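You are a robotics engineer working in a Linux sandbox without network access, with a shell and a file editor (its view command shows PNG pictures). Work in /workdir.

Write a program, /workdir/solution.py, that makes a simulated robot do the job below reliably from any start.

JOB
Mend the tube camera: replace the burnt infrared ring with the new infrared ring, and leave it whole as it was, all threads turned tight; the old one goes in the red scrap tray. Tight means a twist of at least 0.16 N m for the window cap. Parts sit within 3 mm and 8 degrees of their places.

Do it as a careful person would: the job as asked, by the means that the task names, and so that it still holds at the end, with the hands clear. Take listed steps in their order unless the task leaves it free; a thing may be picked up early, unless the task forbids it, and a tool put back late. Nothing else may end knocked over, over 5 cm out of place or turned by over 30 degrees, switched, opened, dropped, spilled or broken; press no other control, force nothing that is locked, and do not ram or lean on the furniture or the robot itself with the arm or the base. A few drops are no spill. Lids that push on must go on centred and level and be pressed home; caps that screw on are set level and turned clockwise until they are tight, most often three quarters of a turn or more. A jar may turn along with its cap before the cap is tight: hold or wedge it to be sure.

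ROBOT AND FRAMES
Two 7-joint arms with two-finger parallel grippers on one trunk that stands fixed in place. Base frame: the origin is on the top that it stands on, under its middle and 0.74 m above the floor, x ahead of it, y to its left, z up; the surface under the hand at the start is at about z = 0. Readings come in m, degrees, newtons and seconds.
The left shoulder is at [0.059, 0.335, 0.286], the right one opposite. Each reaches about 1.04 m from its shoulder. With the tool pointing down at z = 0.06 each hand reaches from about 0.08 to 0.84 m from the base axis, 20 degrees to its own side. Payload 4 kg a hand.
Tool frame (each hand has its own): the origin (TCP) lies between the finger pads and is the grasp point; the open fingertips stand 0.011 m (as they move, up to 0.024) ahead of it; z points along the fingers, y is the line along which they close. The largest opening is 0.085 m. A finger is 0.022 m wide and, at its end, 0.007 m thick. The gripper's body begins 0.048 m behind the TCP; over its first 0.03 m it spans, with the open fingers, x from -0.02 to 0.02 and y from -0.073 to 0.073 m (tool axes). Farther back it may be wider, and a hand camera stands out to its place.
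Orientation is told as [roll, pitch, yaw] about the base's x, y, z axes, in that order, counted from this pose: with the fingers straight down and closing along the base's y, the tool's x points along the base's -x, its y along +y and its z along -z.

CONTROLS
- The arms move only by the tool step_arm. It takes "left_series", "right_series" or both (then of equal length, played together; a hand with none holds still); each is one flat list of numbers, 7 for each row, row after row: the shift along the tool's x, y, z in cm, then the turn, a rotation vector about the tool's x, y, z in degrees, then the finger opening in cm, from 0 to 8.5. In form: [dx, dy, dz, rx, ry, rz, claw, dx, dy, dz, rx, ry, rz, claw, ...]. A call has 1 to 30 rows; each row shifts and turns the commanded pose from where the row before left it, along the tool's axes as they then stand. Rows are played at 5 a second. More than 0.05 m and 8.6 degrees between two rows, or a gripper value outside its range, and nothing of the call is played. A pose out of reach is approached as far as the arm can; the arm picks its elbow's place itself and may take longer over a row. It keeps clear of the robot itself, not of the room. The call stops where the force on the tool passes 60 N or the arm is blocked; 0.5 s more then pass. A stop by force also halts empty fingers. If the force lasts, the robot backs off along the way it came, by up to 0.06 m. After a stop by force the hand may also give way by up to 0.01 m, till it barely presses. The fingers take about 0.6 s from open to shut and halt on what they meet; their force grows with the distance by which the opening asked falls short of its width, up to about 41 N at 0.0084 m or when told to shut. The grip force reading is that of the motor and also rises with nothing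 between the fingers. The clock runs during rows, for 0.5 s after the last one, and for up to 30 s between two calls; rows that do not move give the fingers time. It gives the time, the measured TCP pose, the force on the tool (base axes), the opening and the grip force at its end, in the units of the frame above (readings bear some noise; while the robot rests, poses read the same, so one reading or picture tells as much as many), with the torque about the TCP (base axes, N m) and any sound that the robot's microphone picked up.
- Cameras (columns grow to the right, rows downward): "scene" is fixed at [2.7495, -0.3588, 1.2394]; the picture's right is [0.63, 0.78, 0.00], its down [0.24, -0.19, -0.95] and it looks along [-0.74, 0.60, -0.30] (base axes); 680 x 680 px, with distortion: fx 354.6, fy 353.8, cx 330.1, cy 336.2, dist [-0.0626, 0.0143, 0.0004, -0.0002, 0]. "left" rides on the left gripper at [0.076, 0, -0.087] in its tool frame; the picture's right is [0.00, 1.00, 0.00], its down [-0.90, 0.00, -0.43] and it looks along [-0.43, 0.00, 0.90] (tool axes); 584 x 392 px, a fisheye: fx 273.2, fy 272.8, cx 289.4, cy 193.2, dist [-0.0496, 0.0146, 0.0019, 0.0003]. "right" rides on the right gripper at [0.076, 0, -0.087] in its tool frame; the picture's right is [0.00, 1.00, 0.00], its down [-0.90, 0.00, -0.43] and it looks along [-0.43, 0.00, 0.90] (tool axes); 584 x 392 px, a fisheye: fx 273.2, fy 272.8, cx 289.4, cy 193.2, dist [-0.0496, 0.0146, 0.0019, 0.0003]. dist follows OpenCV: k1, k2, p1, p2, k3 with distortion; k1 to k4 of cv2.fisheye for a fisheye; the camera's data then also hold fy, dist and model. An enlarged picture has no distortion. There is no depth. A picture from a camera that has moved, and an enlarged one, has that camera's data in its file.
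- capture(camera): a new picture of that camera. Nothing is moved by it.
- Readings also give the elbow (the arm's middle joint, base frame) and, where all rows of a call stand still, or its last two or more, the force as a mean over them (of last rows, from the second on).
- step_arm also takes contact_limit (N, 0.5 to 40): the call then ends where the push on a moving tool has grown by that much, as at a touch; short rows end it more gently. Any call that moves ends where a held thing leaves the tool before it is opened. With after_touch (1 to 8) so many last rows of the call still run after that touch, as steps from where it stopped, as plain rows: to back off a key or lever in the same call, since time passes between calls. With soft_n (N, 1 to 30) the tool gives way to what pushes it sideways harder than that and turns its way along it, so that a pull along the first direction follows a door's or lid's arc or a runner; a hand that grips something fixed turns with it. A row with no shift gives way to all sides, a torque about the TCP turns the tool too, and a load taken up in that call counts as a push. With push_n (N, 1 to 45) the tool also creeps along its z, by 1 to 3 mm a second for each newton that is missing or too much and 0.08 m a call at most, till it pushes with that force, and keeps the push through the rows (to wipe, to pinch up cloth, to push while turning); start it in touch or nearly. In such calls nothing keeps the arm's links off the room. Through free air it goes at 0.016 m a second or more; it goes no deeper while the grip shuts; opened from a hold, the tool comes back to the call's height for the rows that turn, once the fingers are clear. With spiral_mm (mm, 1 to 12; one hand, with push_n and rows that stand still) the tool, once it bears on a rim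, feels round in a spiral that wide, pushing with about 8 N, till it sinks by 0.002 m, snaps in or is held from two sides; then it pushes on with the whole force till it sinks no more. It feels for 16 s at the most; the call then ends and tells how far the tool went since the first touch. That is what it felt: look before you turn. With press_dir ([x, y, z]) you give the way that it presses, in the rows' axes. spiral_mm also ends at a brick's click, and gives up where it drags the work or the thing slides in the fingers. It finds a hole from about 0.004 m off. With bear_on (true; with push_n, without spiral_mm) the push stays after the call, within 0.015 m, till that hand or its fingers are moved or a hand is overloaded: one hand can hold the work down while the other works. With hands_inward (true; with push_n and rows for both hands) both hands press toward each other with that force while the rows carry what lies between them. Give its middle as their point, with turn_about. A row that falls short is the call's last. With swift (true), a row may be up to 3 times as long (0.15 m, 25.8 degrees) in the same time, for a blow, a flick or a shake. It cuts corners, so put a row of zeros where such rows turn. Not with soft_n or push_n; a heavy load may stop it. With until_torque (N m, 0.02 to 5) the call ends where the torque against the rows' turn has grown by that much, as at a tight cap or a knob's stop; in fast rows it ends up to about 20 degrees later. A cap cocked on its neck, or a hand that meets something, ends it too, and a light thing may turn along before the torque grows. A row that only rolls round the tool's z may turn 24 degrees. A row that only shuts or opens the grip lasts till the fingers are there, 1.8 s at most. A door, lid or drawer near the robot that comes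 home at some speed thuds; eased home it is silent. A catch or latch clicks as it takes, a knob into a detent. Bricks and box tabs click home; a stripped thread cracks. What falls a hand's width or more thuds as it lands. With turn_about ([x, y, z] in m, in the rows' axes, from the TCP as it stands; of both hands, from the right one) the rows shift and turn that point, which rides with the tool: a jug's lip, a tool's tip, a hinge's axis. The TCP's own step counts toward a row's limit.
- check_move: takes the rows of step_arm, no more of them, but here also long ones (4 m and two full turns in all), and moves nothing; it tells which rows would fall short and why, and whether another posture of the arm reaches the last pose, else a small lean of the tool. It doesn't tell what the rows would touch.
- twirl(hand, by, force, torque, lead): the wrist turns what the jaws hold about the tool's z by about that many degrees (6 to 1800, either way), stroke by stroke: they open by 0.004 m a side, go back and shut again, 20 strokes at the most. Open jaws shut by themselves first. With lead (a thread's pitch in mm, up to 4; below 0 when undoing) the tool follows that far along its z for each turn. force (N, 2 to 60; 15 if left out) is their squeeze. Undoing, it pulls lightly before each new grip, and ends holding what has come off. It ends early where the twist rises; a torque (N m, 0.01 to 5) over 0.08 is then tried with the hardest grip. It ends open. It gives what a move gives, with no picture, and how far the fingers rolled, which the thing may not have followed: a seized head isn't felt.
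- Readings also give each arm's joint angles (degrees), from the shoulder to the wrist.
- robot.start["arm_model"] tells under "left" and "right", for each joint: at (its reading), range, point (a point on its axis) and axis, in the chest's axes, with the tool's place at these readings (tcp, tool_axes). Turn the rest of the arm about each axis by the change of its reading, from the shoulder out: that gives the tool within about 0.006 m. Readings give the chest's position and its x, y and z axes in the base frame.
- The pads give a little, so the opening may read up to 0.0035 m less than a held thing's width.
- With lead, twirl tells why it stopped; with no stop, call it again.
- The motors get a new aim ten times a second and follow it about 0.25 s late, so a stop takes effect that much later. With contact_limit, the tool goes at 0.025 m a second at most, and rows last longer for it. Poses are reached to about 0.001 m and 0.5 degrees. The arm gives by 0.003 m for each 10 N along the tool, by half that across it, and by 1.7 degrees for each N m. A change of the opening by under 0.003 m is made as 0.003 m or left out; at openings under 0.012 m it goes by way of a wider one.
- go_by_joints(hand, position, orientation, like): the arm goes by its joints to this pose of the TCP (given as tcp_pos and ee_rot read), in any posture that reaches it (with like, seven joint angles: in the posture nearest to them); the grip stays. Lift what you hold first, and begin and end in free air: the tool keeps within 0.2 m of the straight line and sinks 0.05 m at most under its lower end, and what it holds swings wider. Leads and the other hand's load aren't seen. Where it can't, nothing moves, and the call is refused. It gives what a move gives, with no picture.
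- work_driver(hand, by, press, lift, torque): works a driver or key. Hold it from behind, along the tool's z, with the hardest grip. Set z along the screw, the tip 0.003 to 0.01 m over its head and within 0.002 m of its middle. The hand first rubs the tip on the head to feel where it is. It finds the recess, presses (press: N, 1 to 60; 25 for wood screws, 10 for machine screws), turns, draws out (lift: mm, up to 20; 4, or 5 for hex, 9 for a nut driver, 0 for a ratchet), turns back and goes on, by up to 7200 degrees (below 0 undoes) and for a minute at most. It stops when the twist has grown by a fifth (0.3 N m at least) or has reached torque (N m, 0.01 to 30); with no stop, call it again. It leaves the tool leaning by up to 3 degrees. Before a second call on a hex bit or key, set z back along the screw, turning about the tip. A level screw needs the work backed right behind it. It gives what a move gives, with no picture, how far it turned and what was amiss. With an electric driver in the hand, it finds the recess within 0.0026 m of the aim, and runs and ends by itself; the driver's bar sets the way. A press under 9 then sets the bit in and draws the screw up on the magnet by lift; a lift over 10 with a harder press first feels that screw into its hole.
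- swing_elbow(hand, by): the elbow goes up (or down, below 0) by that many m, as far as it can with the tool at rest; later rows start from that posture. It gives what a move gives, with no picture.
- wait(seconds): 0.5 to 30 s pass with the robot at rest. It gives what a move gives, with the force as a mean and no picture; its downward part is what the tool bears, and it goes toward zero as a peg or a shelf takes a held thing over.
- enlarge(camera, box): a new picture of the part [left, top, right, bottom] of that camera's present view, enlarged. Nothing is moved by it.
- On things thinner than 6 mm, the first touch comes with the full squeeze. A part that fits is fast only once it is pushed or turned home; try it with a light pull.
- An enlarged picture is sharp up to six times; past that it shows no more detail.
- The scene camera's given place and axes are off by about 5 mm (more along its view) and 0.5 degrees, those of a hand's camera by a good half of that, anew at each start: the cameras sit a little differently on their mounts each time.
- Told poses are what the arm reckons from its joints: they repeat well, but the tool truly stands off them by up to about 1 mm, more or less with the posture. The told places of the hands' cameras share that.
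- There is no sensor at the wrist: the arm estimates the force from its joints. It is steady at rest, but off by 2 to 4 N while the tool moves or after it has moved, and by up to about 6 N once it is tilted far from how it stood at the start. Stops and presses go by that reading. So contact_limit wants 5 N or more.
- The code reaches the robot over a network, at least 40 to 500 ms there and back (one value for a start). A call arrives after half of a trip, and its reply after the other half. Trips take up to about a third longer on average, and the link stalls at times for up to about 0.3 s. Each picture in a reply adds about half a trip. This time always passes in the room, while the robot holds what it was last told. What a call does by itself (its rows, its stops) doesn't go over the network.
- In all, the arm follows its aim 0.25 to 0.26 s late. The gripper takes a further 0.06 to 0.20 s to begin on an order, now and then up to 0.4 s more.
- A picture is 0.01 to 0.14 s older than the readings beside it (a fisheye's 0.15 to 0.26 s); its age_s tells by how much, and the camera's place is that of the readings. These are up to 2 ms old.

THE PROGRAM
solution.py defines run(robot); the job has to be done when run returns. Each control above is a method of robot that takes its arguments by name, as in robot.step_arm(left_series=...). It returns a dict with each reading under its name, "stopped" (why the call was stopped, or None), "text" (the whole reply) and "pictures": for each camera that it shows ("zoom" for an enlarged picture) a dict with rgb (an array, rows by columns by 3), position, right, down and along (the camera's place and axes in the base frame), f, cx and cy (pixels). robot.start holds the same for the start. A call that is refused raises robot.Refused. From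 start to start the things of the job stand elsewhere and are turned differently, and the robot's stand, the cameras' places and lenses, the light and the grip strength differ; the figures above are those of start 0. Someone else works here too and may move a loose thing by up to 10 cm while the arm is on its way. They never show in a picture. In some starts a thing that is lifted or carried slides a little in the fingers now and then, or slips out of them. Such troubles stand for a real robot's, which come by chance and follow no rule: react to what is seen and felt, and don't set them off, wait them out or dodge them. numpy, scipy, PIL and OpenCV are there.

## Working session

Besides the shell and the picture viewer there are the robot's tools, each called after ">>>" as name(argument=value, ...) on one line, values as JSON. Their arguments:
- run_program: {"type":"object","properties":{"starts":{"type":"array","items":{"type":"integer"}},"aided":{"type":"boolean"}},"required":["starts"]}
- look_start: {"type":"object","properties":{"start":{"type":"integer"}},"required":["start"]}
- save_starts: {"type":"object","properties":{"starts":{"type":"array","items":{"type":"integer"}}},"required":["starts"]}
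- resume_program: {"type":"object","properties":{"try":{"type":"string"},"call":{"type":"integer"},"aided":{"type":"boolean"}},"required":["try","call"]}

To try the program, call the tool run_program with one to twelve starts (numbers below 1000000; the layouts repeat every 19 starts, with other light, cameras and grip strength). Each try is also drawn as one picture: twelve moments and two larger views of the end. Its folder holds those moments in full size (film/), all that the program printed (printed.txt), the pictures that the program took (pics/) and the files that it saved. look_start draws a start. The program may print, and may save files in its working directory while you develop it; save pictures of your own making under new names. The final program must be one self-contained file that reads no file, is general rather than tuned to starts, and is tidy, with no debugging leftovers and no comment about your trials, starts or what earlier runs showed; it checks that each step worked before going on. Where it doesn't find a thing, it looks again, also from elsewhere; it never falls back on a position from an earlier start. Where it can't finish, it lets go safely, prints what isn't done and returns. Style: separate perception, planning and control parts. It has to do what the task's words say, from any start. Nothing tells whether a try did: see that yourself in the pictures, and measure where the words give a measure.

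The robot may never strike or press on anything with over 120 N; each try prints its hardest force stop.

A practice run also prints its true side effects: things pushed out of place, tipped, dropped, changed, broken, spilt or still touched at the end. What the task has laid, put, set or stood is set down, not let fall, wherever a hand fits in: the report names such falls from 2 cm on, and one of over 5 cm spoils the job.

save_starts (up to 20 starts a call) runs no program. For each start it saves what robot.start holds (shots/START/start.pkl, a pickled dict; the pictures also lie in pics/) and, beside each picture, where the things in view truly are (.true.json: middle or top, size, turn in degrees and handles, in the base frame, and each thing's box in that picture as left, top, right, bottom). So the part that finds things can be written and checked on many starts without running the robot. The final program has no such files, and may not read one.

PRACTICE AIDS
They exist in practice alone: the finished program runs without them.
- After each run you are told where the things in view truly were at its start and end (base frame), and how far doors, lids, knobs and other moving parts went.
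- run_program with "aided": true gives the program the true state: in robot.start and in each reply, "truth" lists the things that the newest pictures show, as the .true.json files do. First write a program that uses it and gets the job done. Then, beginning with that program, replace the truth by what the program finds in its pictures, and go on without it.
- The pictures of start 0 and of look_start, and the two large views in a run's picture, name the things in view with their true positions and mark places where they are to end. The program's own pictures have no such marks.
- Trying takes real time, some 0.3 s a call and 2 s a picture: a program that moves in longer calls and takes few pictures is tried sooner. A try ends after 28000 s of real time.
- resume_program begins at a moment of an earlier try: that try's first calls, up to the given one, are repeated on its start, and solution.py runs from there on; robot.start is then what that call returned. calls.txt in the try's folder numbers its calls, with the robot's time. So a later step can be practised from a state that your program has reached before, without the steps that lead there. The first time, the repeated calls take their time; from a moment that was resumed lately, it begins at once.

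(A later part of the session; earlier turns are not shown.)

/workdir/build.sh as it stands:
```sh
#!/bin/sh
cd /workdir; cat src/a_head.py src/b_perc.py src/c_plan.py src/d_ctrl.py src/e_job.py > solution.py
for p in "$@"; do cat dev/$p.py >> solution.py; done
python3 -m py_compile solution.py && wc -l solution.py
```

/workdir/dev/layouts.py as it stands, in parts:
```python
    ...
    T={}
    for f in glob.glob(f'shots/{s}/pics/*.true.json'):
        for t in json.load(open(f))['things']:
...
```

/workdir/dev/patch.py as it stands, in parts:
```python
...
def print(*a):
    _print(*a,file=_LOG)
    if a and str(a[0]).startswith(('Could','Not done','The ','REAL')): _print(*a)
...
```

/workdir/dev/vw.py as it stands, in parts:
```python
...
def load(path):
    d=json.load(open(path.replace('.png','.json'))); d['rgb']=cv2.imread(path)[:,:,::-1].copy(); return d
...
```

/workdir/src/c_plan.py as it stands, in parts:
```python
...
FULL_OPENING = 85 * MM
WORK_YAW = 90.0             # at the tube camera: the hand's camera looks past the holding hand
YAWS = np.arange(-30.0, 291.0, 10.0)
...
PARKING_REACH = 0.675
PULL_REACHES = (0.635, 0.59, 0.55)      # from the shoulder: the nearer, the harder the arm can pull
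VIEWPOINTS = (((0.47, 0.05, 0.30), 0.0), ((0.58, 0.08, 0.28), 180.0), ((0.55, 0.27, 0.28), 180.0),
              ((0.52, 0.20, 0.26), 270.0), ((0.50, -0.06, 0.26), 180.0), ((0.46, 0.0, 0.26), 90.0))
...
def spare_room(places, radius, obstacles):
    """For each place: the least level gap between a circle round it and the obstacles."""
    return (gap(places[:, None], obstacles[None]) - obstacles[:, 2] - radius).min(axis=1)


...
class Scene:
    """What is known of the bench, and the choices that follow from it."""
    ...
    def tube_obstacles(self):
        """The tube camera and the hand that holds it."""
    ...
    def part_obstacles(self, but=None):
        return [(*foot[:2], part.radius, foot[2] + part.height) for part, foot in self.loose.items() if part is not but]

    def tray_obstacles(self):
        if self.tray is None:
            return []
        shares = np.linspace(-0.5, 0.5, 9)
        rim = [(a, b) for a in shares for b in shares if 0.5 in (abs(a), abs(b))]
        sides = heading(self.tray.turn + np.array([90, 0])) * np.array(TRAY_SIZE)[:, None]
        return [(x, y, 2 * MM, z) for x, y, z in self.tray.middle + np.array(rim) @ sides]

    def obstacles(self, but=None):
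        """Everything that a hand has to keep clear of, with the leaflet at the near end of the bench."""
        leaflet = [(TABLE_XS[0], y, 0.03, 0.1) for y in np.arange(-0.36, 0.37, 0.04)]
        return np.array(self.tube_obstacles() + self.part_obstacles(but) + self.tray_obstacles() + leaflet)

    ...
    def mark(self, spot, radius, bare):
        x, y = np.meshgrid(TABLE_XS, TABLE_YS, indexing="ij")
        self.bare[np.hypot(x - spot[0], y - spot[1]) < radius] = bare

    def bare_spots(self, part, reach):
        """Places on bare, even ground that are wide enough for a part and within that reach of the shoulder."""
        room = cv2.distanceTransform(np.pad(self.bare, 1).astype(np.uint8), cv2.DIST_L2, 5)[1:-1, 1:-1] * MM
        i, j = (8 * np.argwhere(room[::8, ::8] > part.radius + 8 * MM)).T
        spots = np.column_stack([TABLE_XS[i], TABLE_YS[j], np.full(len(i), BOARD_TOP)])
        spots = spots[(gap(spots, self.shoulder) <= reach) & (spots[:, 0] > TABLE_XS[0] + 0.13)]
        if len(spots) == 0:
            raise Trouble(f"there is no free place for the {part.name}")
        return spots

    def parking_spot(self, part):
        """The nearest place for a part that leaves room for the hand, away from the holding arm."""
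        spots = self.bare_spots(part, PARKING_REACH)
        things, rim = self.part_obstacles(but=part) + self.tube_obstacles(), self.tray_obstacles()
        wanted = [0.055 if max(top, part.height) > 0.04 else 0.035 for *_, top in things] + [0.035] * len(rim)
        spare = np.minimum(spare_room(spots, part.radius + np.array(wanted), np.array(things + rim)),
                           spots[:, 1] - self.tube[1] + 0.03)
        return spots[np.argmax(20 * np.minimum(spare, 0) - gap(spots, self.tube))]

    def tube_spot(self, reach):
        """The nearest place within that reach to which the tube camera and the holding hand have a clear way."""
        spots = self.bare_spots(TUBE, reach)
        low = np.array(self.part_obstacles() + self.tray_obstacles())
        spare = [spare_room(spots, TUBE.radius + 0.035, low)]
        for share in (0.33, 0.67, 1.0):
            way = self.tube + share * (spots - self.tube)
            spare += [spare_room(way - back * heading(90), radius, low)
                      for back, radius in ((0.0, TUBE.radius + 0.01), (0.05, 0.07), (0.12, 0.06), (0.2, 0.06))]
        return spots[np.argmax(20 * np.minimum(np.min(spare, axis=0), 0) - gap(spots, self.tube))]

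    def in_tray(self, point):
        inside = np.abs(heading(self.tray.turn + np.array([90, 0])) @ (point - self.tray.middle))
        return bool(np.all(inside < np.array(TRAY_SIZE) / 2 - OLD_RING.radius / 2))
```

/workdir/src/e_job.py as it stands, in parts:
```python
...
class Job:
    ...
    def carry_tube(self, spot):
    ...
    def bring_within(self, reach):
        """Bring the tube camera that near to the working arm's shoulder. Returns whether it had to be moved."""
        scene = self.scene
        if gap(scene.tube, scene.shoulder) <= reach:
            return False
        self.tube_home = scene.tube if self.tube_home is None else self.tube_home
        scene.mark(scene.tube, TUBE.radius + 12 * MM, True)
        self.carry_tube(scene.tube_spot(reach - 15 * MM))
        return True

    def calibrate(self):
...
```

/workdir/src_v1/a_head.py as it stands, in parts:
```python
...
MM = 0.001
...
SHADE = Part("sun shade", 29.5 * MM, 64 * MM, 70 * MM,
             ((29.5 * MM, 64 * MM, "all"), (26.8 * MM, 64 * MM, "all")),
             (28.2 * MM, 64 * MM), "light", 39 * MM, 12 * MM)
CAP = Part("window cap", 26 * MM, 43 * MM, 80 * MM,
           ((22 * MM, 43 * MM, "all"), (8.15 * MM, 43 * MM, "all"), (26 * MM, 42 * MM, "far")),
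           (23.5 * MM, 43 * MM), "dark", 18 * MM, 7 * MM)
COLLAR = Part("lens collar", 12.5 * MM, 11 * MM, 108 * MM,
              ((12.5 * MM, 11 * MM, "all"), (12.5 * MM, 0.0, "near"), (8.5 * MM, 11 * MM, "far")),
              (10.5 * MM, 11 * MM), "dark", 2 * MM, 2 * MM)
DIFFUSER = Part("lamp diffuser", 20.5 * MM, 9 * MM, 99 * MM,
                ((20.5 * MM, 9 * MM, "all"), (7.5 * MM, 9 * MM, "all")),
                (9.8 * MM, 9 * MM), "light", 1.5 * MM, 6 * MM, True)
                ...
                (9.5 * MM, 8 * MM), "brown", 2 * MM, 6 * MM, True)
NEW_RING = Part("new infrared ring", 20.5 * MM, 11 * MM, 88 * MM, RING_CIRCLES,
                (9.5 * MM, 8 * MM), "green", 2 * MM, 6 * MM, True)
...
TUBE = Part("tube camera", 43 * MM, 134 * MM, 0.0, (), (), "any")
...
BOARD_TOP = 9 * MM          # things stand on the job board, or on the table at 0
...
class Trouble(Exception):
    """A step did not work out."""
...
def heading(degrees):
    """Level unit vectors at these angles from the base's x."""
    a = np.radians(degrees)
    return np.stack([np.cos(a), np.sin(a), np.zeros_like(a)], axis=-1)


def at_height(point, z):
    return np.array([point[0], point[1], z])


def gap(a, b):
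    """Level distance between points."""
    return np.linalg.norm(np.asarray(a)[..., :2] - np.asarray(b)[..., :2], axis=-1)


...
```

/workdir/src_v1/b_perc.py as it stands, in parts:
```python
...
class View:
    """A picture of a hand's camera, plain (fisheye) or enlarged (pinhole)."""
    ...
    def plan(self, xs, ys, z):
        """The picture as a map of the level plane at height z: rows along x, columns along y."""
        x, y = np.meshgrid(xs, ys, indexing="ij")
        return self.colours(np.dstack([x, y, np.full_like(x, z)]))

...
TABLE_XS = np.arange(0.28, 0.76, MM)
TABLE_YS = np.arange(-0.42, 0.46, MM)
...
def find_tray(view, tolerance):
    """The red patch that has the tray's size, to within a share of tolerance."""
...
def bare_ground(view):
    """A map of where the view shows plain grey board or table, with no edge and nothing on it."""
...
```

```bash
cd /workdir && cat > dev/t3.py <<'E'
import sys,json,glob
exec(open('src/a_head.py').read()+open('src/b_perc.py').read()+open('src/c_plan.py').read())
sys.path.insert(0,'dev'); from vw import load
tiles=[]
for s in (7,12,14,17,5,1,9,4):
    T={}
    for f in glob.glob(f'shots/{s}/pics/*.true.json'):
        for t in json.load(open(f))['things']:
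            if 'centre' in t: T[t['name']]=t
    for reach in PULL_REACHES[:3]:
        sc=Scene(np.array([.059,.335,.286]))
        for f in sorted(glob.glob(f'runs/015_start{s}/pics/*_left.png'))[1:3]:
            v=View(load(f)); sc.bare|=bare_ground(v); sc.tray=find_tray(v,.3) or sc.tray
        sc.tube=at_height(T['tube camera']['centre'],.009); sc.loose[NEW_RING]=at_height(T['new infrared ring']['centre'],.009)
        home=sc.tube
        if gap(sc.tube,sc.shoulder)>reach:
            sc.mark(sc.tube,TUBE.radius+.012,True)
            try: sc.tube=sc.tube_spot(reach-.015)
            except Trouble as e: print(e)
        sc.tube_held=True
        im=np.dstack([sc.bare*120+100]*3).astype(np.uint8)
        P=lambda p:(int((p[1]-TABLE_YS[0])*1000),int((p[0]-TABLE_XS[0])*1000))
        for part in (SHADE,CAP,COLLAR,DIFFUSER):
            sc.loose[part]=sc.parking_spot(part)
        for x,y,r,_ in sc.obstacles(): cv2.circle(im,P((x,y)),max(int(r*1000),1),(0,0,255),1)
        cv2.circle(im,P(home),43,(255,0,0),2); cv2.circle(im,P(sc.loose[NEW_RING]),20,(0,200,0),-1)
        im=im[::-1,::-1].copy(); cv2.putText(im,f'{s} {reach}',(5,40),0,1.3,(0,0,0),3); tiles.append(cv2.resize(im,None,fx=.55,fy=.55,interpolation=cv2.INTER_AREA))
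        print(s,reach,np.round(sc.tube,3),round(float(gap(home,sc.tube)),3))
cv2.imwrite('pics/plan.png',np.vstack([np.hstack(tiles[i:i+3]) for i in range(0,len(tiles),3)]))
E
python3 dev/t3.py
```

```text
7 0.635 [0.592 0.02  0.009] 0.086
7 0.59 [0.616 0.316 0.009] 0.381
7 0.55 [0.592 0.364 0.009] 0.429
12 0.635 [0.552 0.036 0.009] 0.105
12 0.59 [0.528 0.028 0.009] 0.108
12 0.55 [ 0.472 -0.004  0.009] 0.127
14 0.635 [0.584 0.22  0.009] 0.357
14 0.59 [0.584 0.22  0.009] 0.357
14 0.55 [0.416 0.38  0.009] 0.55
17 0.635 [ 0.455 -0.157  0.009] 0.0
17 0.59 [0.464 0.308 0.009] 0.465
17 0.55 [0.464 0.308 0.009] 0.465
5 0.635 [ 0.528 -0.066  0.009] 0.0
5 0.59 [0.528 0.012 0.009] 0.078
5 0.55 [0.496 0.028 0.009] 0.099
1 0.635 [ 0.506 -0.079  0.009] 0.0
1 0.59 [0.512 0.388 0.009] 0.467
1 0.55 [0.512 0.388 0.009] 0.467
9 0.635 [ 0.51  -0.062  0.009] 0.0
9 0.59 [0.528 0.212 0.009] 0.275
9 0.55 [0.528 0.212 0.009] 0.275
4 0.635 [ 0.491 -0.067  0.009] 0.0
4 0.59 [0.416 0.012 0.009] 0.109
4 0.55 [0.416 0.012 0.009] 0.109
```

View /workdir/pics/plan.png

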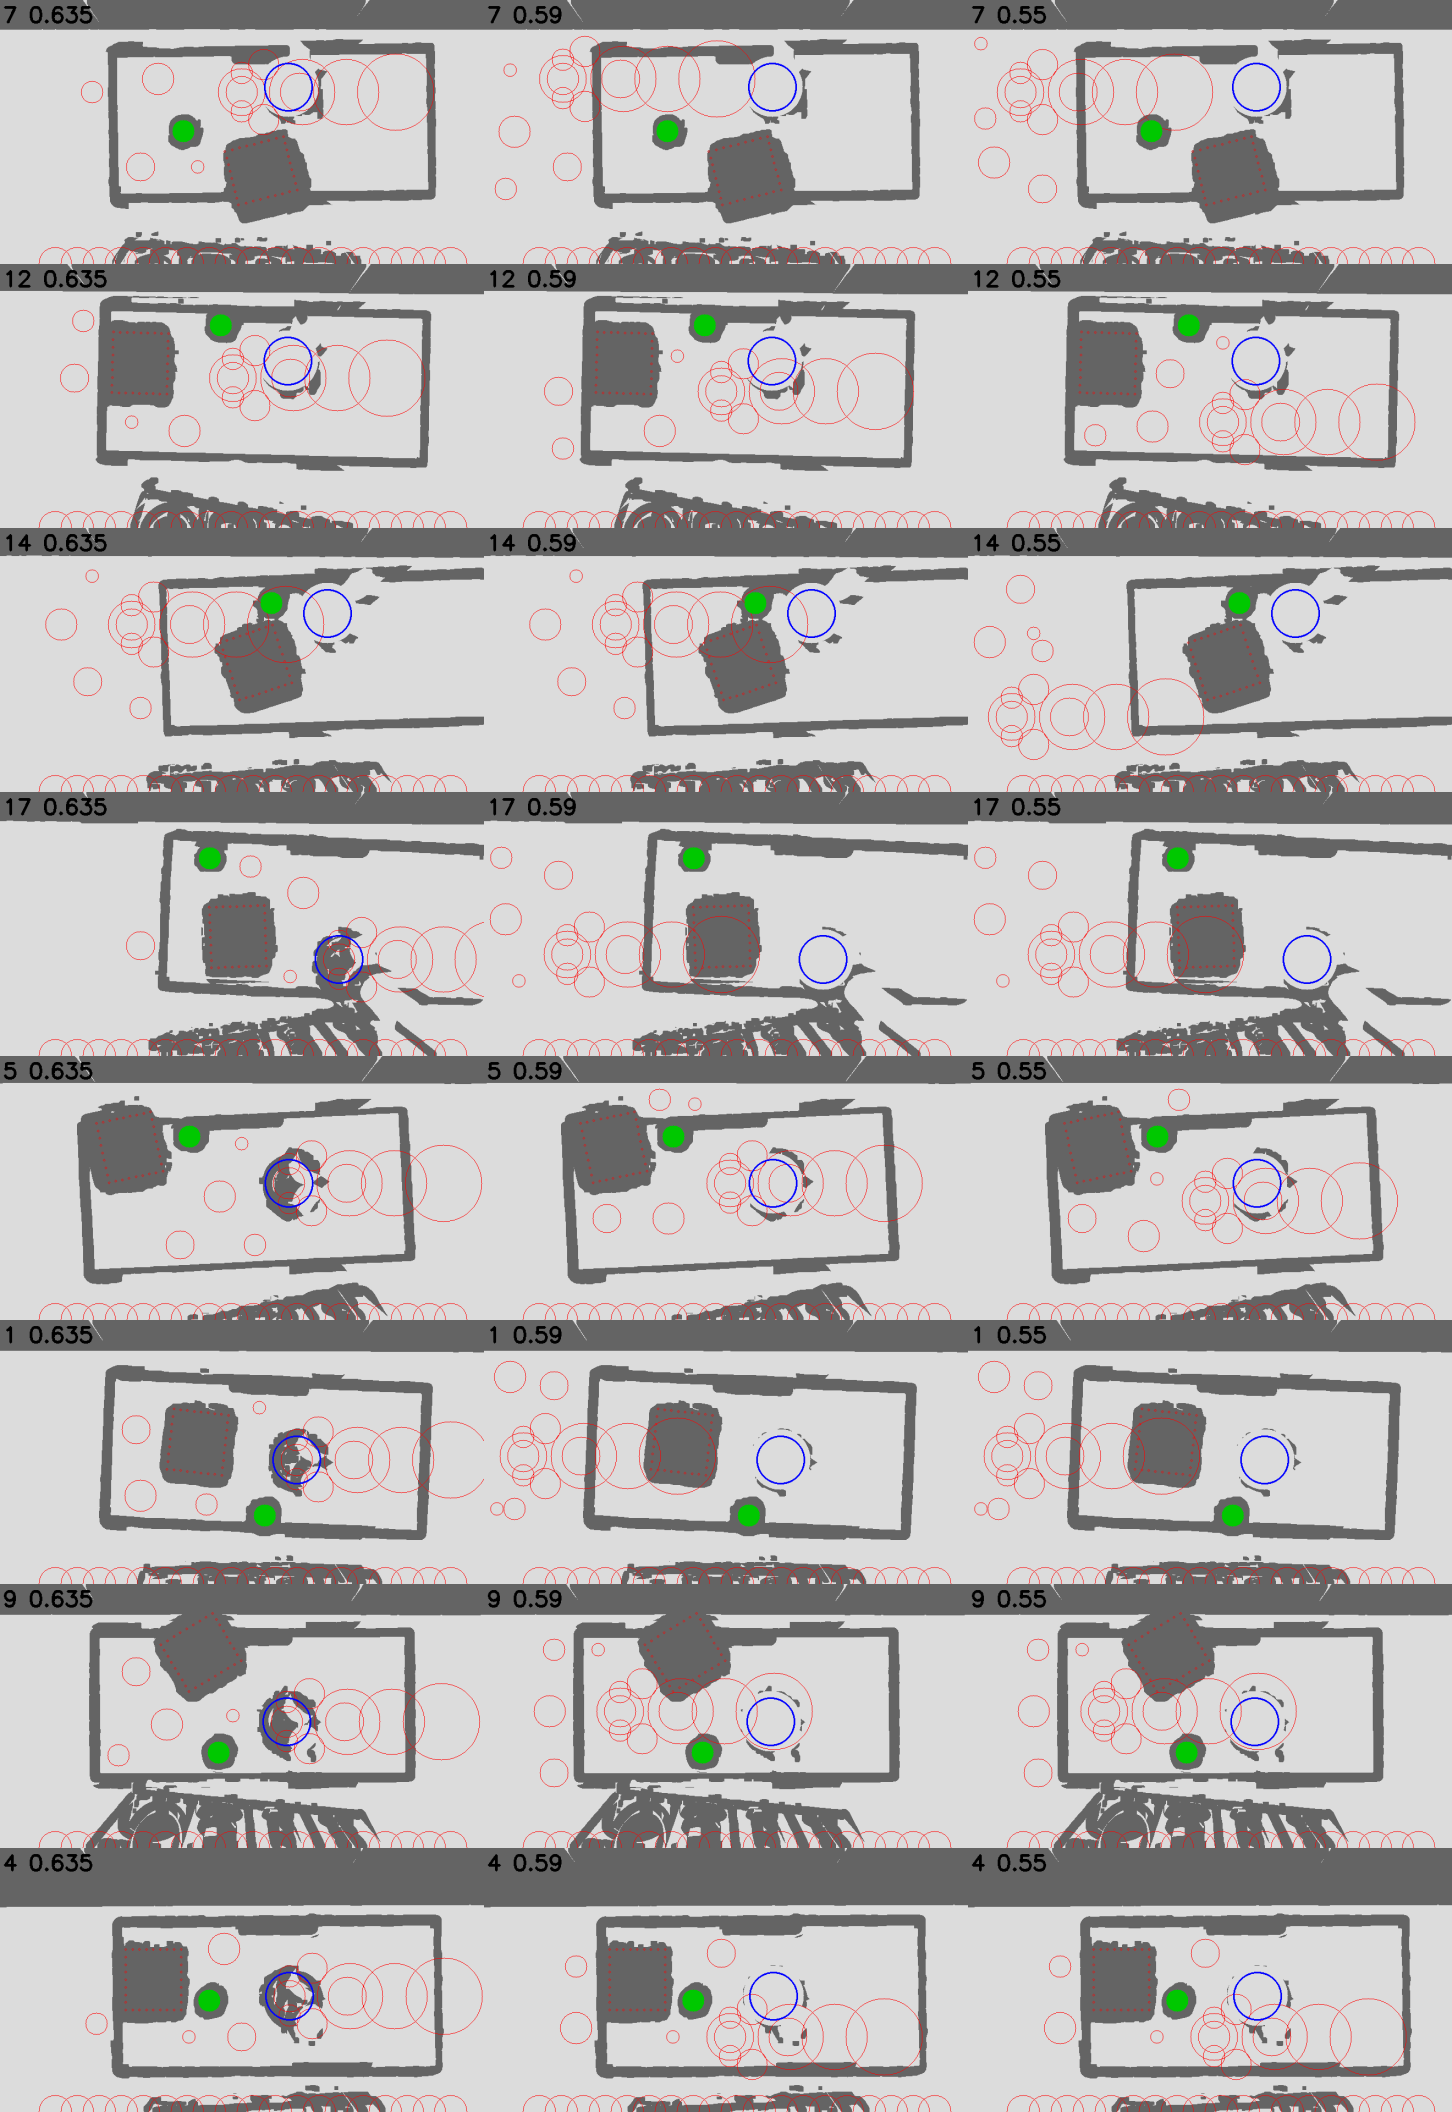

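```bash
cd /workdir && cat > dev/ed.py <<'E'
def sub(path, old, new):
    s=open(path).read(); assert s.count(old)==1, (path, s.count(old), old[:60]); open(path,'w').write(s.replace(old,new))
def between(path, start, end, new):
    s=open(path).read(); assert s.count(start)==1,(start,s.count(start)); a=s.index(start); b=s.index(end,a); open(path,'w').write(s[:a]+new+s[b:])
A,B,C,D,J=['src/%s.py'%n for n in('a_head','b_perc','c_plan','d_ctrl','e_job')]
E
python3 - <<'E'
exec(open('dev/ed.py').read())
between(C,'    def bare_spots(self, part, reach):','    def in_tray(self, point):','''    def parking_spot(self, part):
        """The nearest place on bare, even ground that leaves room for the hand, away from the holding arm."""
        room = cv2.distanceTransform(np.pad(self.bare, 1).astype(np.uint8), cv2.DIST_L2, 5)[1:-1, 1:-1] * MM
        spots = SPOTS[(on_map(room, SPOTS) > part.radius + 8 * MM) & (gap(SPOTS, self.shoulder) < PARKING_REACH)]
        if len(spots) == 0:
            raise Trouble(f"there is no free place for the {part.name}")
        things, rim = self.part_obstacles(but=part) + self.tube_obstacles(), self.tray_obstacles()
        wanted = [0.055 if max(top, part.height) > 0.04 else 0.035 for *_, top in things] + [0.035] * len(rim)
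        spare = np.minimum(spare_room(spots, part.radius + np.array(wanted), things + rim),
                           spots[:, 1] - self.tube[1] + 0.03)
        return spots[np.argmax(20 * np.minimum(spare, 0) - gap(spots, self.tube))]

    def tube_spot(self, reach):
        """A place for the tube camera, as near to that reach as a short and clear way over even ground leads."""
        self.mark(self.tube, TUBE.radius + 12 * MM, True)
        evenness = cv2.blur(self.bare.astype(np.float32), (76, 76))
        spots = SPOTS[gap(SPOTS, self.tube) < 0.18]
        low = self.part_obstacles() + self.tray_obstacles()
        clear = spare_room(spots, 0.08, self.part_obstacles() + [(*self.tray.middle[:2], 0.04, 0.0)]) > 0
        for share in (0.25, 0.5, 0.75, 1.0):
            way = self.tube + share * (spots - self.tube)
            clear &= on_map(evenness, way) > 0.8
            for back, radius in ((0.0, TUBE.radius + 8 * MM), (0.06, 0.07), (0.12, 0.06), (0.2, 0.06)):
                clear &= spare_room(way - back * heading(90), radius, low) > 0
        spots = np.vstack([spots[clear], self.tube])
        return spots[np.argmin(8 * np.maximum(gap(spots, self.shoulder), reach) + gap(spots, self.tube))]

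''')
sub(C,'''    return (gap(places[:, None], obstacles[None]) - obstacles[:, 2] - radius).min(axis=1)
''','''    obstacles = np.array(obstacles)
    return (gap(places[:, None], obstacles[None]) - obstacles[:, 2] - radius).min(axis=1)


def on_map(cells, places):
    """What a map of the bench holds at these places."""
    i, j = np.rint((places[:, :2] - (TABLE_XS[0], TABLE_YS[0])) / MM).astype(int).T
    return cells[np.clip(i, 0, len(TABLE_XS) - 1), np.clip(j, 0, len(TABLE_YS) - 1)]
''')
sub(C,'''VIEWPOINTS = (''','''SPOTS = np.array([(x, y, BOARD_TOP) for x in TABLE_XS[130::6] for y in TABLE_YS[::6]])
VIEWPOINTS = (''')
sub(J,'''        if gap(scene.tube, scene.shoulder) <= reach:
            return False
        self.tube_home = scene.tube if self.tube_home is None else self.tube_home
        scene.mark(scene.tube, TUBE.radius + 12 * MM, True)
        self.carry_tube(scene.tube_spot(reach - 15 * MM))
        return True
''','''        spot = scene.tube if gap(scene.tube, scene.shoulder) <= reach else scene.tube_spot(reach - 15 * MM)
        if gap(spot, scene.tube) < 15 * MM:
            return False
        self.tube_home = scene.tube if self.tube_home is None else self.tube_home
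        self.carry_tube(spot)
        return True
''')
E
sed -i 's/            sc.mark(sc.tube,TUBE.radius+.012,True)/            pass/; s/round(float(gap(home,sc.tube)),3))/round(float(gap(home,sc.tube)),3),"r",round(float(gap(sc.tube,sc.shoulder)),3))/' dev/t3.py; python3 dev/t3.py
```

```text
7 0.635 [0.584 0.006 0.009] 0.073 r 0.62
7 0.59 [0.578 0.042 0.009] 0.11 r 0.596
7 0.55 [0.578 0.042 0.009] 0.11 r 0.596
12 0.635 [ 0.554 -0.036  0.009] 0.041 r 0.619
12 0.59 [ 0.512 -0.018  0.009] 0.085 r 0.574
12 0.55 [0.476 0.    0.009] 0.126 r 0.535
14 0.635 [ 0.47  -0.126  0.009] 0.135 r 0.618
14 0.59 [ 0.434 -0.12   0.009] 0.172 r 0.59
14 0.55 [ 0.434 -0.12   0.009] 0.172 r 0.59
17 0.635 [ 0.455 -0.157  0.009] 0.0 r 0.632
17 0.59 [ 0.434 -0.096  0.009] 0.065 r 0.571
17 0.55 [ 0.434 -0.078  0.009] 0.082 r 0.558
5 0.635 [ 0.528 -0.066  0.009] 0.0 r 0.617
5 0.59 [ 0.488 -0.048  0.009] 0.044 r 0.575
5 0.55 [ 0.47  -0.006  0.009] 0.083 r 0.534
1 0.635 [ 0.506 -0.079  0.009] 0.0 r 0.609
1 0.59 [ 0.506 -0.024  0.009] 0.055 r 0.573
1 0.55 [ 0.506 -0.018  0.009] 0.061 r 0.57
9 0.635 [ 0.51  -0.062  0.009] 0.0 r 0.601
9 0.59 [ 0.488 -0.048  0.009] 0.026 r 0.575
9 0.55 [ 0.452 -0.042  0.009] 0.061 r 0.545
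4 0.635 [ 0.491 -0.067  0.009] 0.0 r 0.59
4 0.59 [ 0.482 -0.054  0.009] 0.016 r 0.575
4 0.55 [ 0.452 -0.024  0.009] 0.058 r 0.532
```

```bash
cd /workdir && ./build.sh patch && nproc
```

```text
1310 solution.py
2
```

>>> run_program(starts=[7,12,14,5,0,1,6,8,10,17,16,18], aided=true)

```text
start 7: the program ran to its end; ended at 231 s after 177 calls; force stops 0; side effects: none; picture: runs/016_start7/film.png
truly, at the start (base frame, m): tube camera middle [0.602, -0.065, 0.067], turned 89.0 degrees; new infrared ring middle [0.521, 0.126, 0.015], turned 28.0 degrees; window cap middle [0.602, -0.065, 0.111], turned 89.0 degrees; sun shade middle [0.602, -0.065, 0.111], turned 89.0 degrees; red scrap tray top [0.44, -0.018, 0.013], turned -165.0 degrees; tube camera leaflet middle [0.203, 0.029, 0.133], turned 86.0 degrees; red scrap tray middle [0.44, -0.018, 0.02], turned -165.0 degrees; grey job board middle [0.534, -0.034, 0.005], turned 91.0 degrees
truly, at the end (base frame, m): tube camera middle [0.604, -0.062, 0.067], turned 88.0 degrees; new infrared ring middle [0.521, 0.126, 0.015], turned 28.0 degrees; window cap middle [0.604, -0.062, 0.111], turned 89.0 degrees; sun shade middle [0.604, -0.062, 0.112], turned 94.0 degrees; red scrap tray top [0.44, -0.018, 0.013], turned -165.0 degrees; grey job board middle [0.534, -0.034, 0.005], turned 91.0 degrees; red scrap tray middle [0.44, -0.018, 0.02], turned -165.0 degrees; tube camera leaflet middle [0.203, 0.029, 0.133], turned 86.0 degrees
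Could not take off the sun shade: the sun shade could not be taken off.
Not done: take off the sun shade; unscrew the window cap; take off the lens collar; take off the lamp diffuser; lay the burnt ring in the scrap tray; fit the new ring; fit the lamp diffuser; fit the lens collar; screw the window cap tight; press on the sun shade; leave the tube camera in its place.
REAL 715 s, calls 177

start 12: the program ran to its end; ended at 226 s after 173 calls; force stops 0; side effects: none; picture: runs/016_start12/film.png
truly, at the start (base frame, m): tube camera middle [0.584, -0.064, 0.067], turned 84.0 degrees; new infrared ring middle [0.648, 0.058, 0.015], turned -61.0 degrees; window cap middle [0.584, -0.064, 0.111], turned 84.0 degrees; sun shade middle [0.584, -0.064, 0.111], turned 84.0 degrees; red scrap tray top [0.576, 0.209, 0.013], turned 89.0 degrees; tube camera leaflet middle [0.218, 0.005, 0.133], turned 80.0 degrees; grey job board middle [0.542, -0.018, 0.005], turned 89.0 degrees; red scrap tray middle [0.576, 0.209, 0.02], turned 89.0 degrees
truly, at the end (base frame, m): tube camera middle [0.586, -0.064, 0.067], turned 83.0 degrees; new infrared ring middle [0.648, 0.058, 0.015], turned -61.0 degrees; window cap middle [0.586, -0.064, 0.111], turned 84.0 degrees; sun shade middle [0.586, -0.064, 0.112], turned 86.0 degrees; red scrap tray top [0.576, 0.209, 0.013], turned 89.0 degrees; grey job board middle [0.542, -0.018, 0.005], turned 89.0 degrees; red scrap tray middle [0.576, 0.209, 0.02], turned 89.0 degrees; tube camera leaflet middle [0.218, 0.005, 0.133], turned 80.0 degrees
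Could not take off the sun shade: the sun shade could not be taken off.
Not done: take off the sun shade; unscrew the window cap; take off the lens collar; take off the lamp diffuser; lay the burnt ring in the scrap tray; fit the new ring; fit the lamp diffuser; fit the lens collar; screw the window cap tight; press on the sun shade; leave the tube camera in its place.
REAL 686 s, calls 173

start 14: the program ran to its end; ended at 380 s after 192 calls; force stops 0; side effects: tube base is still touched; picture: runs/016_start14/film.png
truly, at the start (base frame, m): tube camera middle [0.605, -0.136, 0.067], turned 107.0 degrees; new infrared ring middle [0.623, -0.034, 0.015], turned -166.0 degrees; window cap middle [0.605, -0.136, 0.111], turned 107.0 degrees; sun shade middle [0.605, -0.136, 0.111], turned 107.0 degrees; red scrap tray top [0.509, -0.011, 0.013], turned 109.0 degrees; red scrap tray middle [0.509, -0.011, 0.02], turned 109.0 degrees; tube camera leaflet middle [0.215, -0.028, 0.133], turned 94.0 degrees; grey job board middle [0.532, -0.13, 0.005], turned 92.0 degrees
truly, at the end (base frame, m): tube camera middle [0.607, -0.14, 0.072], turned 111.0 degrees; new infrared ring middle [0.623, -0.034, 0.014], turned -166.0 degrees; lamp diffuser middle [0.475, 0.197, 0.005], turned 104.0 degrees; lens collar middle [0.583, -0.091, 0.014], turned 94.0 degrees; window cap middle [0.613, 0.071, 0.031], turned -85.0 degrees; sun shade middle [0.445, 0.095, 0.041], turned 103.0 degrees; burnt infrared ring middle [0.607, -0.146, 0.108], turned 110.0 degrees; red scrap tray top [0.509, -0.011, 0.013], turned 109.0 degrees; grey job board middle [0.532, -0.13, 0.005], turned 92.0 degrees; red scrap tray middle [0.509, -0.011, 0.02],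 turned 109.0 degrees; tube camera leaflet middle [0.215, -0.028, 0.133], turned 94.0 degrees
Could not lay the burnt ring in the scrap tray: the burnt infrared ring could not be taken off.
Not done: lay the burnt ring in the scrap tray; fit the new ring; fit the lamp diffuser; fit the lens collar; screw the window cap tight; press on the sun shade; leave the tube camera in its place.
The hands could not be cleared: the left hand fell short of its goal (None).
REAL 1339 s, calls 192

start 5: the program ran to its end; ended at 220 s after 150 calls; force stops 0; side effects: none; picture: runs/016_start5/film.png
truly, at the start (base frame, m): tube camera middle [0.528, -0.066, 0.067], turned 120.0 degrees; new infrared ring middle [0.614, 0.115, 0.015], turned 47.0 degrees; window cap middle [0.528, -0.066, 0.111], turned 120.0 degrees; sun shade middle [0.528, -0.066, 0.111], turned 120.0 degrees; red scrap tray top [0.589, 0.226, 0.013], turned -78.0 degrees; grey job board middle [0.515, 0.011, 0.005], turned 93.0 degrees; red scrap tray middle [0.589, 0.226, 0.02], turned -78.0 degrees; tube camera leaflet middle [0.202, -0.016, 0.133], turned 103.0 degrees
truly, at the end (base frame, m): tube camera middle [0.532, -0.065, 0.067], turned 122.0 degrees; new infrared ring middle [0.614, 0.115, 0.015], turned 47.0 degrees; window cap middle [0.532, -0.065, 0.111], turned 122.0 degrees; sun shade middle [0.532, -0.065, 0.112], turned 128.0 degrees; red scrap tray top [0.589, 0.226, 0.013], turned -78.0 degrees; grey job board middle [0.515, 0.012, 0.005], turned 93.0 degrees; tube camera leaflet middle [0.202, -0.016, 0.133], turned 103.0 degrees; red scrap tray middle [0.589, 0.226, 0.02], turned -78.0 degrees
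Could not take off the sun shade: the sun shade could not be taken off.
Not done: take off the sun shade; unscrew the window cap; take off the lens collar; take off the lamp diffuser; lay the burnt ring in the scrap tray; fit the new ring; fit the lamp diffuser; fit the lens collar; screw the window cap tight; press on the sun shade; leave the tube camera in its place.
REAL 701 s, calls 150

start 0: the program ran to its end; ended at 188 s after 146 calls; force stops 0; side effects: none; picture: runs/016_start0/film.png
truly, at the start (base frame, m): tube camera middle [0.441, 0.063, 0.067], turned 104.0 degrees; new infrared ring middle [0.613, 0.021, 0.015], turned 139.0 degrees; window cap middle [0.441, 0.063, 0.111], turned 104.0 degrees; sun shade middle [0.441, 0.063, 0.111], turned 104.0 degrees; red scrap tray top [0.654, 0.136, 0.013], turned 82.0 degrees; grey job board middle [0.516, -0.016, 0.005], turned 89.0 degrees; tube camera leaflet middle [0.21, -0.014, 0.133], turned 95.0 degrees; red scrap tray middle [0.655, 0.136, 0.02], turned 82.0 degrees
truly, at the end (base frame, m): tube camera middle [0.443, 0.064, 0.067], turned 102.0 degrees; new infrared ring middle [0.613, 0.021, 0.015], turned 139.0 degrees; window cap middle [0.443, 0.064, 0.111], turned 103.0 degrees; sun shade middle [0.443, 0.064, 0.112], turned 102.0 degrees; red scrap tray top [0.655, 0.136, 0.013], turned 82.0 degrees; grey job board middle [0.516, -0.016, 0.005], turned 89.0 degrees; tube camera leaflet middle [0.21, -0.014, 0.133], turned 95.0 degrees; red scrap tray middle [0.656, 0.136, 0.02], turned 82.0 degrees
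Could not take off the sun shade: the sun shade could not be taken off.
Not done: take off the sun shade; unscrew the window cap; take off the lens collar; take off the lamp diffuser; lay the burnt ring in the scrap tray; fit the new ring; fit the lamp diffuser; fit the lens collar; screw the window cap tight; press on the sun shade; leave the tube camera in its place.
REAL 601 s, calls 146

start 1: the program ran to its end; ended at 248 s after 150 calls; force stops 0; side effects: none; picture: runs/016_start1/film.png
truly, at the start (base frame, m): tube camera middle [0.506, -0.079, 0.067], turned 62.0 degrees; new infrared ring middle [0.404, -0.021, 0.015], turned 22.0 degrees; window cap middle [0.506, -0.079, 0.111], turned 62.0 degrees; sun shade middle [0.506, -0.079, 0.111], turned 62.0 degrees; red scrap tray top [0.536, 0.1, 0.013], turned -96.0 degrees; tube camera leaflet middle [0.205, -0.012, 0.133], turned 89.0 degrees; red scrap tray middle [0.536, 0.1, 0.02], turned -96.0 degrees; grey job board middle [0.516, -0.025, 0.005], turned 88.0 degrees
truly, at the end (base frame, m): tube camera middle [0.503, -0.079, 0.067], turned 61.0 degrees; new infrared ring middle [0.404, -0.02, 0.015], turned 22.0 degrees; window cap middle [0.503, -0.079, 0.111], turned 61.0 degrees; sun shade middle [0.503, -0.079, 0.112], turned 57.0 degrees; red scrap tray top [0.536, 0.1, 0.013], turned -96.0 degrees; grey job board middle [0.516, -0.025, 0.005], turned 88.0 degrees; red scrap tray middle [0.536, 0.1, 0.02], turned -96.0 degrees; tube camera leaflet middle [0.205, -0.012, 0.133], turned 89.0 degrees; orange t-shirt middle [0.189, -0.519, 0.046], its own corners (two of the hem, then the upper outer ends) [[0.145, -0.618, 0.002], [0.165, -0.585, 0.001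], [0.229, -0.615, 0.03], [0.214, -0.616, 0.004]], the middle of its top edge [0.211, -0.46, 0.078], 12% lying open
Could not take off the sun shade: the sun shade could not be taken off.
Not done: take off the sun shade; unscrew the window cap; take off the lens collar; take off the lamp diffuser; lay the burnt ring in the scrap tray; fit the new ring; fit the lamp diffuser; fit the lens collar; screw the window cap tight; press on the sun shade; leave the tube camera in its place.
REAL 722 s, calls 150

start 6: the program ran to its end; ended at 717 s after 304 calls; force stops 0; side effects: none; picture: runs/016_start6/film.png
truly, at the start (base frame, m): tube camera middle [0.463, 0.05, 0.067], turned 107.0 degrees; new infrared ring middle [0.563, 0.079, 0.015], turned 145.0 degrees; window cap middle [0.463, 0.05, 0.111], turned 107.0 degrees; sun shade middle [0.463, 0.05, 0.111], turned 107.0 degrees; red scrap tray top [0.583, 0.195, 0.013], turned -106.0 degrees; red scrap tray middle [0.583, 0.195, 0.02], turned -106.0 degrees; tube camera leaflet middle [0.211, 0.021, 0.133], turned 79.0 degrees; grey job board middle [0.507, -0.026, 0.005], turned 89.0 degrees
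truly, at the end (base frame, m): tube camera middle [0.469, 0.044, 0.067], turned 102.0 degrees; new infrared ring middle [0.469, 0.044, 0.103], turned -17.0 degrees; lamp diffuser middle [0.469, 0.045, 0.113], turned 103.0 degrees; lens collar middle [0.469, 0.044, 0.123], turned 100.0 degrees; window cap middle [0.469, 0.044, 0.111], turned -77.0 degrees; sun shade middle [0.469, 0.044, 0.112], turned 99.0 degrees; burnt infrared ring middle [0.584, 0.196, 0.019], turned 44.0 degrees; red scrap tray top [0.583, 0.197, 0.013], turned -106.0 degrees; grey job board middle [0.507, -0.024, 0.005], turned 89.0 degrees; tube camera leaflet middle [0.211, 0.021, 0.133], turned 79.0 degrees; red scrap tray middle [0.583, 0.197, 0.02], turned -106.0 degrees
Could not press on the sun shade: the sun shade does not snap into its catch.
Not done: press on the sun shade; leave the tube camera in its place.
REAL 2871 s, calls 304

start 8: the program ran to its end; ended at 160 s after 104 calls; force stops 0; side effects: none; picture: runs/016_start8/film.png
truly, at the start (base frame, m): tube camera middle [0.498, -0.057, 0.067], turned 104.0 degrees; new infrared ring middle [0.649, 0.025, 0.015], turned 134.0 degrees; window cap middle [0.498, -0.057, 0.111], turned 104.0 degrees; sun shade middle [0.498, -0.057, 0.111], turned 104.0 degrees; red scrap tray top [0.489, 0.08, 0.013], turned -28.0 degrees; red scrap tray middle [0.489, 0.08, 0.02], turned -28.0 degrees; tube camera leaflet middle [0.229, 0.016, 0.133], turned 74.0 degrees; grey job board middle [0.537, -0.008, 0.005], turned 90.0 degrees
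truly, at the end (base frame, m): tube camera middle [0.496, -0.057, 0.067], turned 104.0 degrees; new infrared ring middle [0.649, 0.025, 0.015], turned 134.0 degrees; window cap middle [0.496, -0.057, 0.111], turned 105.0 degrees; sun shade middle [0.626, 0.124, 0.041], turned 106.0 degrees; red scrap tray top [0.489, 0.08, 0.013], turned -28.0 degrees; grey job board middle [0.537, -0.008, 0.005], turned 90.0 degrees; red scrap tray middle [0.489, 0.08, 0.02], turned -28.0 degrees; tube camera leaflet middle [0.229, 0.016, 0.133], turned 74.0 degrees
Could not unscrew the window cap: the window cap could not be taken off.
Not done: unscrew the window cap; take off the lens collar; take off the lamp diffuser; lay the burnt ring in the scrap tray; fit the new ring; fit the lamp diffuser; fit the lens collar; screw the window cap tight; press on the sun shade; leave the tube camera in its place.
REAL 489 s, calls 104

start 10: the program ran to its end; ended at 445 s after 210 calls; force stops 0; side effects: none; picture: runs/016_start10/film.png
truly, at the start (base frame, m): tube camera middle [0.546, -0.062, 0.067], turned 92.0 degrees; new infrared ring middle [0.543, 0.121, 0.015], turned -79.0 degrees; window cap middle [0.546, -0.062, 0.111], turned 92.0 degrees; sun shade middle [0.546, -0.062, 0.111], turned 92.0 degrees; red scrap tray top [0.446, 0.06, 0.013], turned 81.0 degrees; tube camera leaflet middle [0.199, -0.039, 0.133], turned 83.0 degrees; grey job board middle [0.522, -0.015, 0.005], turned 91.0 degrees; red scrap tray middle [0.446, 0.06, 0.02], turned 81.0 degrees
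truly, at the end (base frame, m): tube camera middle [0.545, -0.061, 0.067], turned 94.0 degrees; new infrared ring middle [0.543, 0.121, 0.015], turned -79.0 degrees; lamp diffuser middle [0.541, 0.311, 0.016], turned 93.0 degrees; lens collar middle [0.584, 0.034, 0.015], turned -66.0 degrees; window cap middle [0.601, 0.205, 0.031], turned -85.0 degrees; sun shade middle [0.451, 0.18, 0.041], turned 93.0 degrees; burnt infrared ring middle [0.541, 0.311, 0.006], turned 93.0 degrees; red scrap tray top [0.446, 0.06, 0.013], turned 81.0 degrees; grey job board middle [0.522, -0.015, 0.005], turned 91.0 degrees; red scrap tray middle [0.446, 0.06, 0.02], turned 81.0 degrees; tube camera leaflet middle [0.199, -0.039, 0.133], turned 83.0 degrees
Could not lay the burnt ring in the scrap tray: the burnt infrared ring could not be taken off.
Not done: lay the burnt ring in the scrap tray; fit the new ring; fit the lamp diffuser; fit the lens collar; screw the window cap tight; press on the sun shade; leave the tube camera in its place.
REAL 1274 s, calls 210

start 17: the program ran to its end; ended at 432 s after 217 calls; force stops 0; side effects: none; picture: runs/016_start17/film.png
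truly, at the start (base frame, m): tube camera middle [0.455, -0.157, 0.067], turned 49.0 degrees; new infrared ring middle [0.639, 0.078, 0.015], turned 158.0 degrees; window cap middle [0.455, -0.157, 0.111], turned 49.0 degrees; sun shade middle [0.455, -0.157, 0.111], turned 49.0 degrees; red scrap tray top [0.497, 0.031, 0.013], turned 93.0 degrees; red scrap tray middle [0.497, 0.031, 0.02], turned 93.0 degrees; grey job board middle [0.53, -0.129, 0.005], turned 88.0 degrees; tube camera leaflet middle [0.233, -0.033, 0.133], turned 100.0 degrees
truly, at the end (base frame, m): tube camera middle [0.452, -0.155, 0.067], turned 52.0 degrees; new infrared ring middle [0.451, -0.155, 0.103], turned 143.0 degrees; lamp diffuser middle [0.614, 0.0, 0.014], turned -10.0 degrees; lens collar middle [0.428, -0.066, 0.015], turned 21.0 degrees; window cap middle [0.481, 0.205, 0.022], turned -128.0 degrees; sun shade middle [0.572, -0.096, 0.041], turned 52.0 degrees; burnt infrared ring middle [0.497, 0.029, 0.019], turned 11.0 degrees; red scrap tray top [0.497, 0.031, 0.013], turned 92.0 degrees; tube camera leaflet middle [0.233, -0.033, 0.133], turned 100.0 degrees; grey job board middle [0.53, -0.129, 0.005], turned 87.0 degrees; red scrap tray middle [0.497, 0.031, 0.02], turned 92.0 degrees; orange t-shirt middle [0.189, -0.619, 0.046], its own corners (two of the hem, then the upper outer ends) [[0.145, -0.718, 0.002], [0.164, -0.685, 0.001], [0.229, -0.716, 0.03], [0.214, -0.716, 0.004]], the middle of its top edge [0.21, -0.56, 0.078], 12% lying open
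Could not fit the new ring: the new infrared ring is not on its seat.
Not done: fit the new ring; fit the lamp diffuser; fit the lens collar; screw the window cap tight; press on the sun shade; leave the tube camera in its place.
REAL 1226 s, calls 217

start 16: the program ran to its end; ended at 320 s after 118 calls; force stops 0; side effects: none; picture: runs/016_start16/film.png
truly, at the start (base frame, m): tube camera middle [0.479, -0.064, 0.067], turned 134.0 degrees; new infrared ring middle [0.629, 0.068, 0.015], turned -125.0 degrees; window cap middle [0.479, -0.064, 0.111], turned 134.0 degrees; sun shade middle [0.479, -0.064, 0.111], turned 134.0 degrees; red scrap tray top [0.47, 0.084, 0.013], turned 140.0 degrees; tube camera leaflet middle [0.203, -0.036, 0.133], turned 93.0 degrees; red scrap tray middle [0.47, 0.084, 0.02], turned 140.0 degrees; grey job board middle [0.522, 0.001, 0.005], turned 89.0 degrees
truly, at the end (base frame, m): tube camera middle [0.478, -0.068, 0.067], turned 172.0 degrees; new infrared ring middle [0.629, 0.068, 0.015], turned -125.0 degrees; window cap middle [0.478, -0.068, 0.115], turned -138.0 degrees; sun shade middle [0.573, 0.161, 0.041], turned 133.0 degrees; red scrap tray top [0.47, 0.084, 0.013], turned 140.0 degrees; grey job board middle [0.522, 0.001, 0.005], turned 89.0 degrees; red scrap tray middle [0.47, 0.084, 0.02], turned 140.0 degrees; tube camera leaflet middle [0.203, -0.036, 0.133], turned 93.0 degrees; orange t-shirt middle [0.189, -0.519, 0.046], its own corners (two of the hem, then the upper outer ends) [[0.145, -0.618, 0.002], [0.164, -0.585, 0.001], [0.229, -0.616, 0.03], [0.214, -0.616, 0.004]], the middle of its top edge [0.21, -0.46, 0.078], 12% lying open
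Could not unscrew the window cap: the window cap does not come off its thread.
Not done: unscrew the window cap; take off the lens collar; take off the lamp diffuser; lay the burnt ring in the scrap tray; fit the new ring; fit the lamp diffuser; fit the lens collar; screw the window cap tight; press on the sun shade; leave the tube camera in its place.
REAL 1179 s, calls 118

start 18: the program ran to its end; ended at 445 s after 209 calls; force stops 0; side effects: none; picture: runs/016_start18/film.png
truly, at the start (base frame, m): tube camera middle [0.541, -0.046, 0.067], turned 71.0 degrees; new infrared ring middle [0.646, 0.083, 0.015], turned 142.0 degrees; window cap middle [0.541, -0.046, 0.111], turned 71.0 degrees; sun shade middle [0.541, -0.046, 0.111], turned 71.0 degrees; red scrap tray top [0.497, 0.153, 0.013], turned -92.0 degrees; red scrap tray middle [0.497, 0.153, 0.02], turned -92.0 degrees; tube camera leaflet middle [0.208, -0.001, 0.133], turned 79.0 degrees; grey job board middle [0.515, -0.03, 0.005], turned 90.0 degrees
truly, at the end (base frame, m): tube camera middle [0.541, -0.044, 0.067], turned 73.0 degrees; new infrared ring middle [0.541, -0.043, 0.103], turned 137.0 degrees; lamp diffuser middle [0.609, 0.144, 0.014], turned 144.0 degrees; lens collar middle [0.555, 0.053, 0.015], turned 114.0 degrees; window cap middle [0.543, 0.305, 0.022], turned -107.0 degrees; sun shade middle [0.447, 0.042, 0.041], turned 68.0 degrees; burnt infrared ring middle [0.497, 0.151, 0.019], turned 113.0 degrees; red scrap tray top [0.497, 0.153, 0.013], turned -92.0 degrees; grey job board middle [0.515, -0.03, 0.005], turned 90.0 degrees; red scrap tray middle [0.497, 0.153, 0.02], turned -92.0 degrees; tube camera leaflet middle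 [0.208, -0.001, 0.133], turned 79.0 degrees
Could not fit the new ring: the new infrared ring is not on its seat.
Not done: fit the new ring; fit the lamp diffuser; fit the lens collar; screw the window cap tight; press on the sun shade; leave the tube camera in its place.
REAL 1199 s, calls 209
```

```bash
cd /workdir; ls runs/016_start0; awk '/> loosen_shade/{c++} c==1' runs/016_start0/log.txt | cut -c1-190 | head -40; echo; grep -c pop runs/016_start{7,12,5,0,1}/log.txt
```

```text
calls.txt
film
film.png
log.txt
pics
printed.txt
solution.py
> loosen_shade 
> bring_within 0.635
< bring_within False
> pull_shade 
   #36 T131 t57 l step n1  p[0.4422 0.0628 0.188 ] r[ 0.  0. 90.] F[-0.5 -0.2 -1. ] Tz-0.16 w49.3 g0.0 j7 47  
   #37 T135 t58 l step n1  p[0.442  0.0628 0.1879] r[ 0.  0. 90.] F[-0.4  0.3 -0.9] Tz-0.16 w75.1 g0.1 j7 47  
  #39 MEAS sun shade guess [0.4422 0.0631 0.0794] -> [0.4425 0.0632 0.0795] lean [0. 0.] sup 0.97 lamp 0.0 true [0.442 0.063 0.079] yaw 103.0 tilt 0 ERR [0.5 0.2 0.5]
  #41 MEAS sun shade guess [0.4422 0.0631 0.0794] -> [0.4426 0.0631 0.0794] lean [0. 0.] sup 0.98 lamp 0.0 true [0.442 0.063 0.079] yaw 103.0 tilt 0 ERR [0.6 0.1 0.4]
   #42 T157 t63 l step n7  p[0.4421 0.0626 0.1879] r[  0.2   0.1 144.6] F[-0.1  0.4  1.3] Tz-0.02 w75.1 g0.0 j7 -1  
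> grasp sun shade [0.4426 0.0631 0.0794]
   #43 T161 t64 l step n1  p[0.4423 0.0628 0.1879] r[  0.2   0.1 144.5] F[0.  0.3 1.1] Tz-0.02 w75.1 g0.3 j7 -1  
   #44 T178 t68 l step n17 {'contact_limit': 6.0} p[0.4422 0.0629 0.1371] r[  0.2   0.  144.5] F[ 0.1 -0.2  0.5] Tz0.22 w75.1 g0.1 j7 -1  
   #45 T184 t69 l step n3  p[0.4423 0.0631 0.1373] r[  0.2   0.  144.4] F[0.5 0.6 2.2] Tz0.26 w58.9 g40.9 j7 -1  
< grasp True
   #46 T190 t70 l step n3  p[0.4419 0.0634 0.1379] r[  0.2   0.  144.5] F[ 0.4 -0.2 -6.1] Tz0.25 w58.9 g40.8 j7 -1  
   #47 T193 t71 r step n1  p[0.4428 0.0586 0.0552] r[  0.   82.4 -89.8] F[ 1.6 -0.2  8. ] Tz0.38 w50.8 g40.6 j7 172  
   #48 T198 t72 l step n3  p[0.4422 0.0633 0.1393] r[  0.   -0.1 144.4] F[ -0.8   0.3 -15.6] Tz0.01 w58.9 g40.3 j7 -1  
   #49 T203 t73 r step n2  p[0.4428 0.0594 0.0555] r[  0.3  82.7 -89.5] F[ 1.3 -2.3 17.6] Tz0.26 w50.8 g40.8 j7 169  
   #50 T209 t74 l step n3  p[0.4433 0.063  0.1498] r[  0.1   0.3 144.5] F[-1.7  3.6 -2.7] Tz-0.06 w58.9 g40.3 j7 -1  ['heard: pop']
   #51 T218 t76 l step n4 {'contact_limit': 6.0} p[0.4438 0.0625 0.1523] r[  0.    0.2 144.5] F[-2.7  1.9  1.7] Tz-0.07 w58.9 g40.8 j7 -1 STOP stopped in row 4 
   #52 T223 t77 r step n3  p[0.4436 0.0582 0.0607] r[ -0.6  82.6 -90.4] F[ 3.4 -0.3 -8.4] Tz0.28 w50.8 g40.5 j7 164  
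   #53 T229 t78 l step n3  p[0.4429 0.0631 0.1492] r[  0.1   0.2 144.5] F[-1.3 -0.8  1.6] Tz0.10 w75.7 g0.0 j7 -1  
< pull_shade True
   #54 T233 t79 l step n1  p[0.443  0.063  0.1858] r[  0.    0.1 144.5] F[0.7 0.  1.1] Tz0.08 w75.7 g0.1 j7 -1  
   #55 T240 t81 l step n7  p[0.4419 0.0628 0.1878] r[ 0.  -0.3 90. ] F[ 1.2 -0.1 -0.4] Tz0.04 w75.7 g0.0 j7 46  
  #57 MEAS sun shade guess [0.4426 0.0631 0.0794] -> NONE true [0.442 0.064 0.089] yaw 103.0 tilt 0

runs/016_start7/log.txt:1
runs/016_start12/log.txt:1
runs/016_start5/log.txt:1
runs/016_start0/log.txt:1
runs/016_start1/log.txt:1
```

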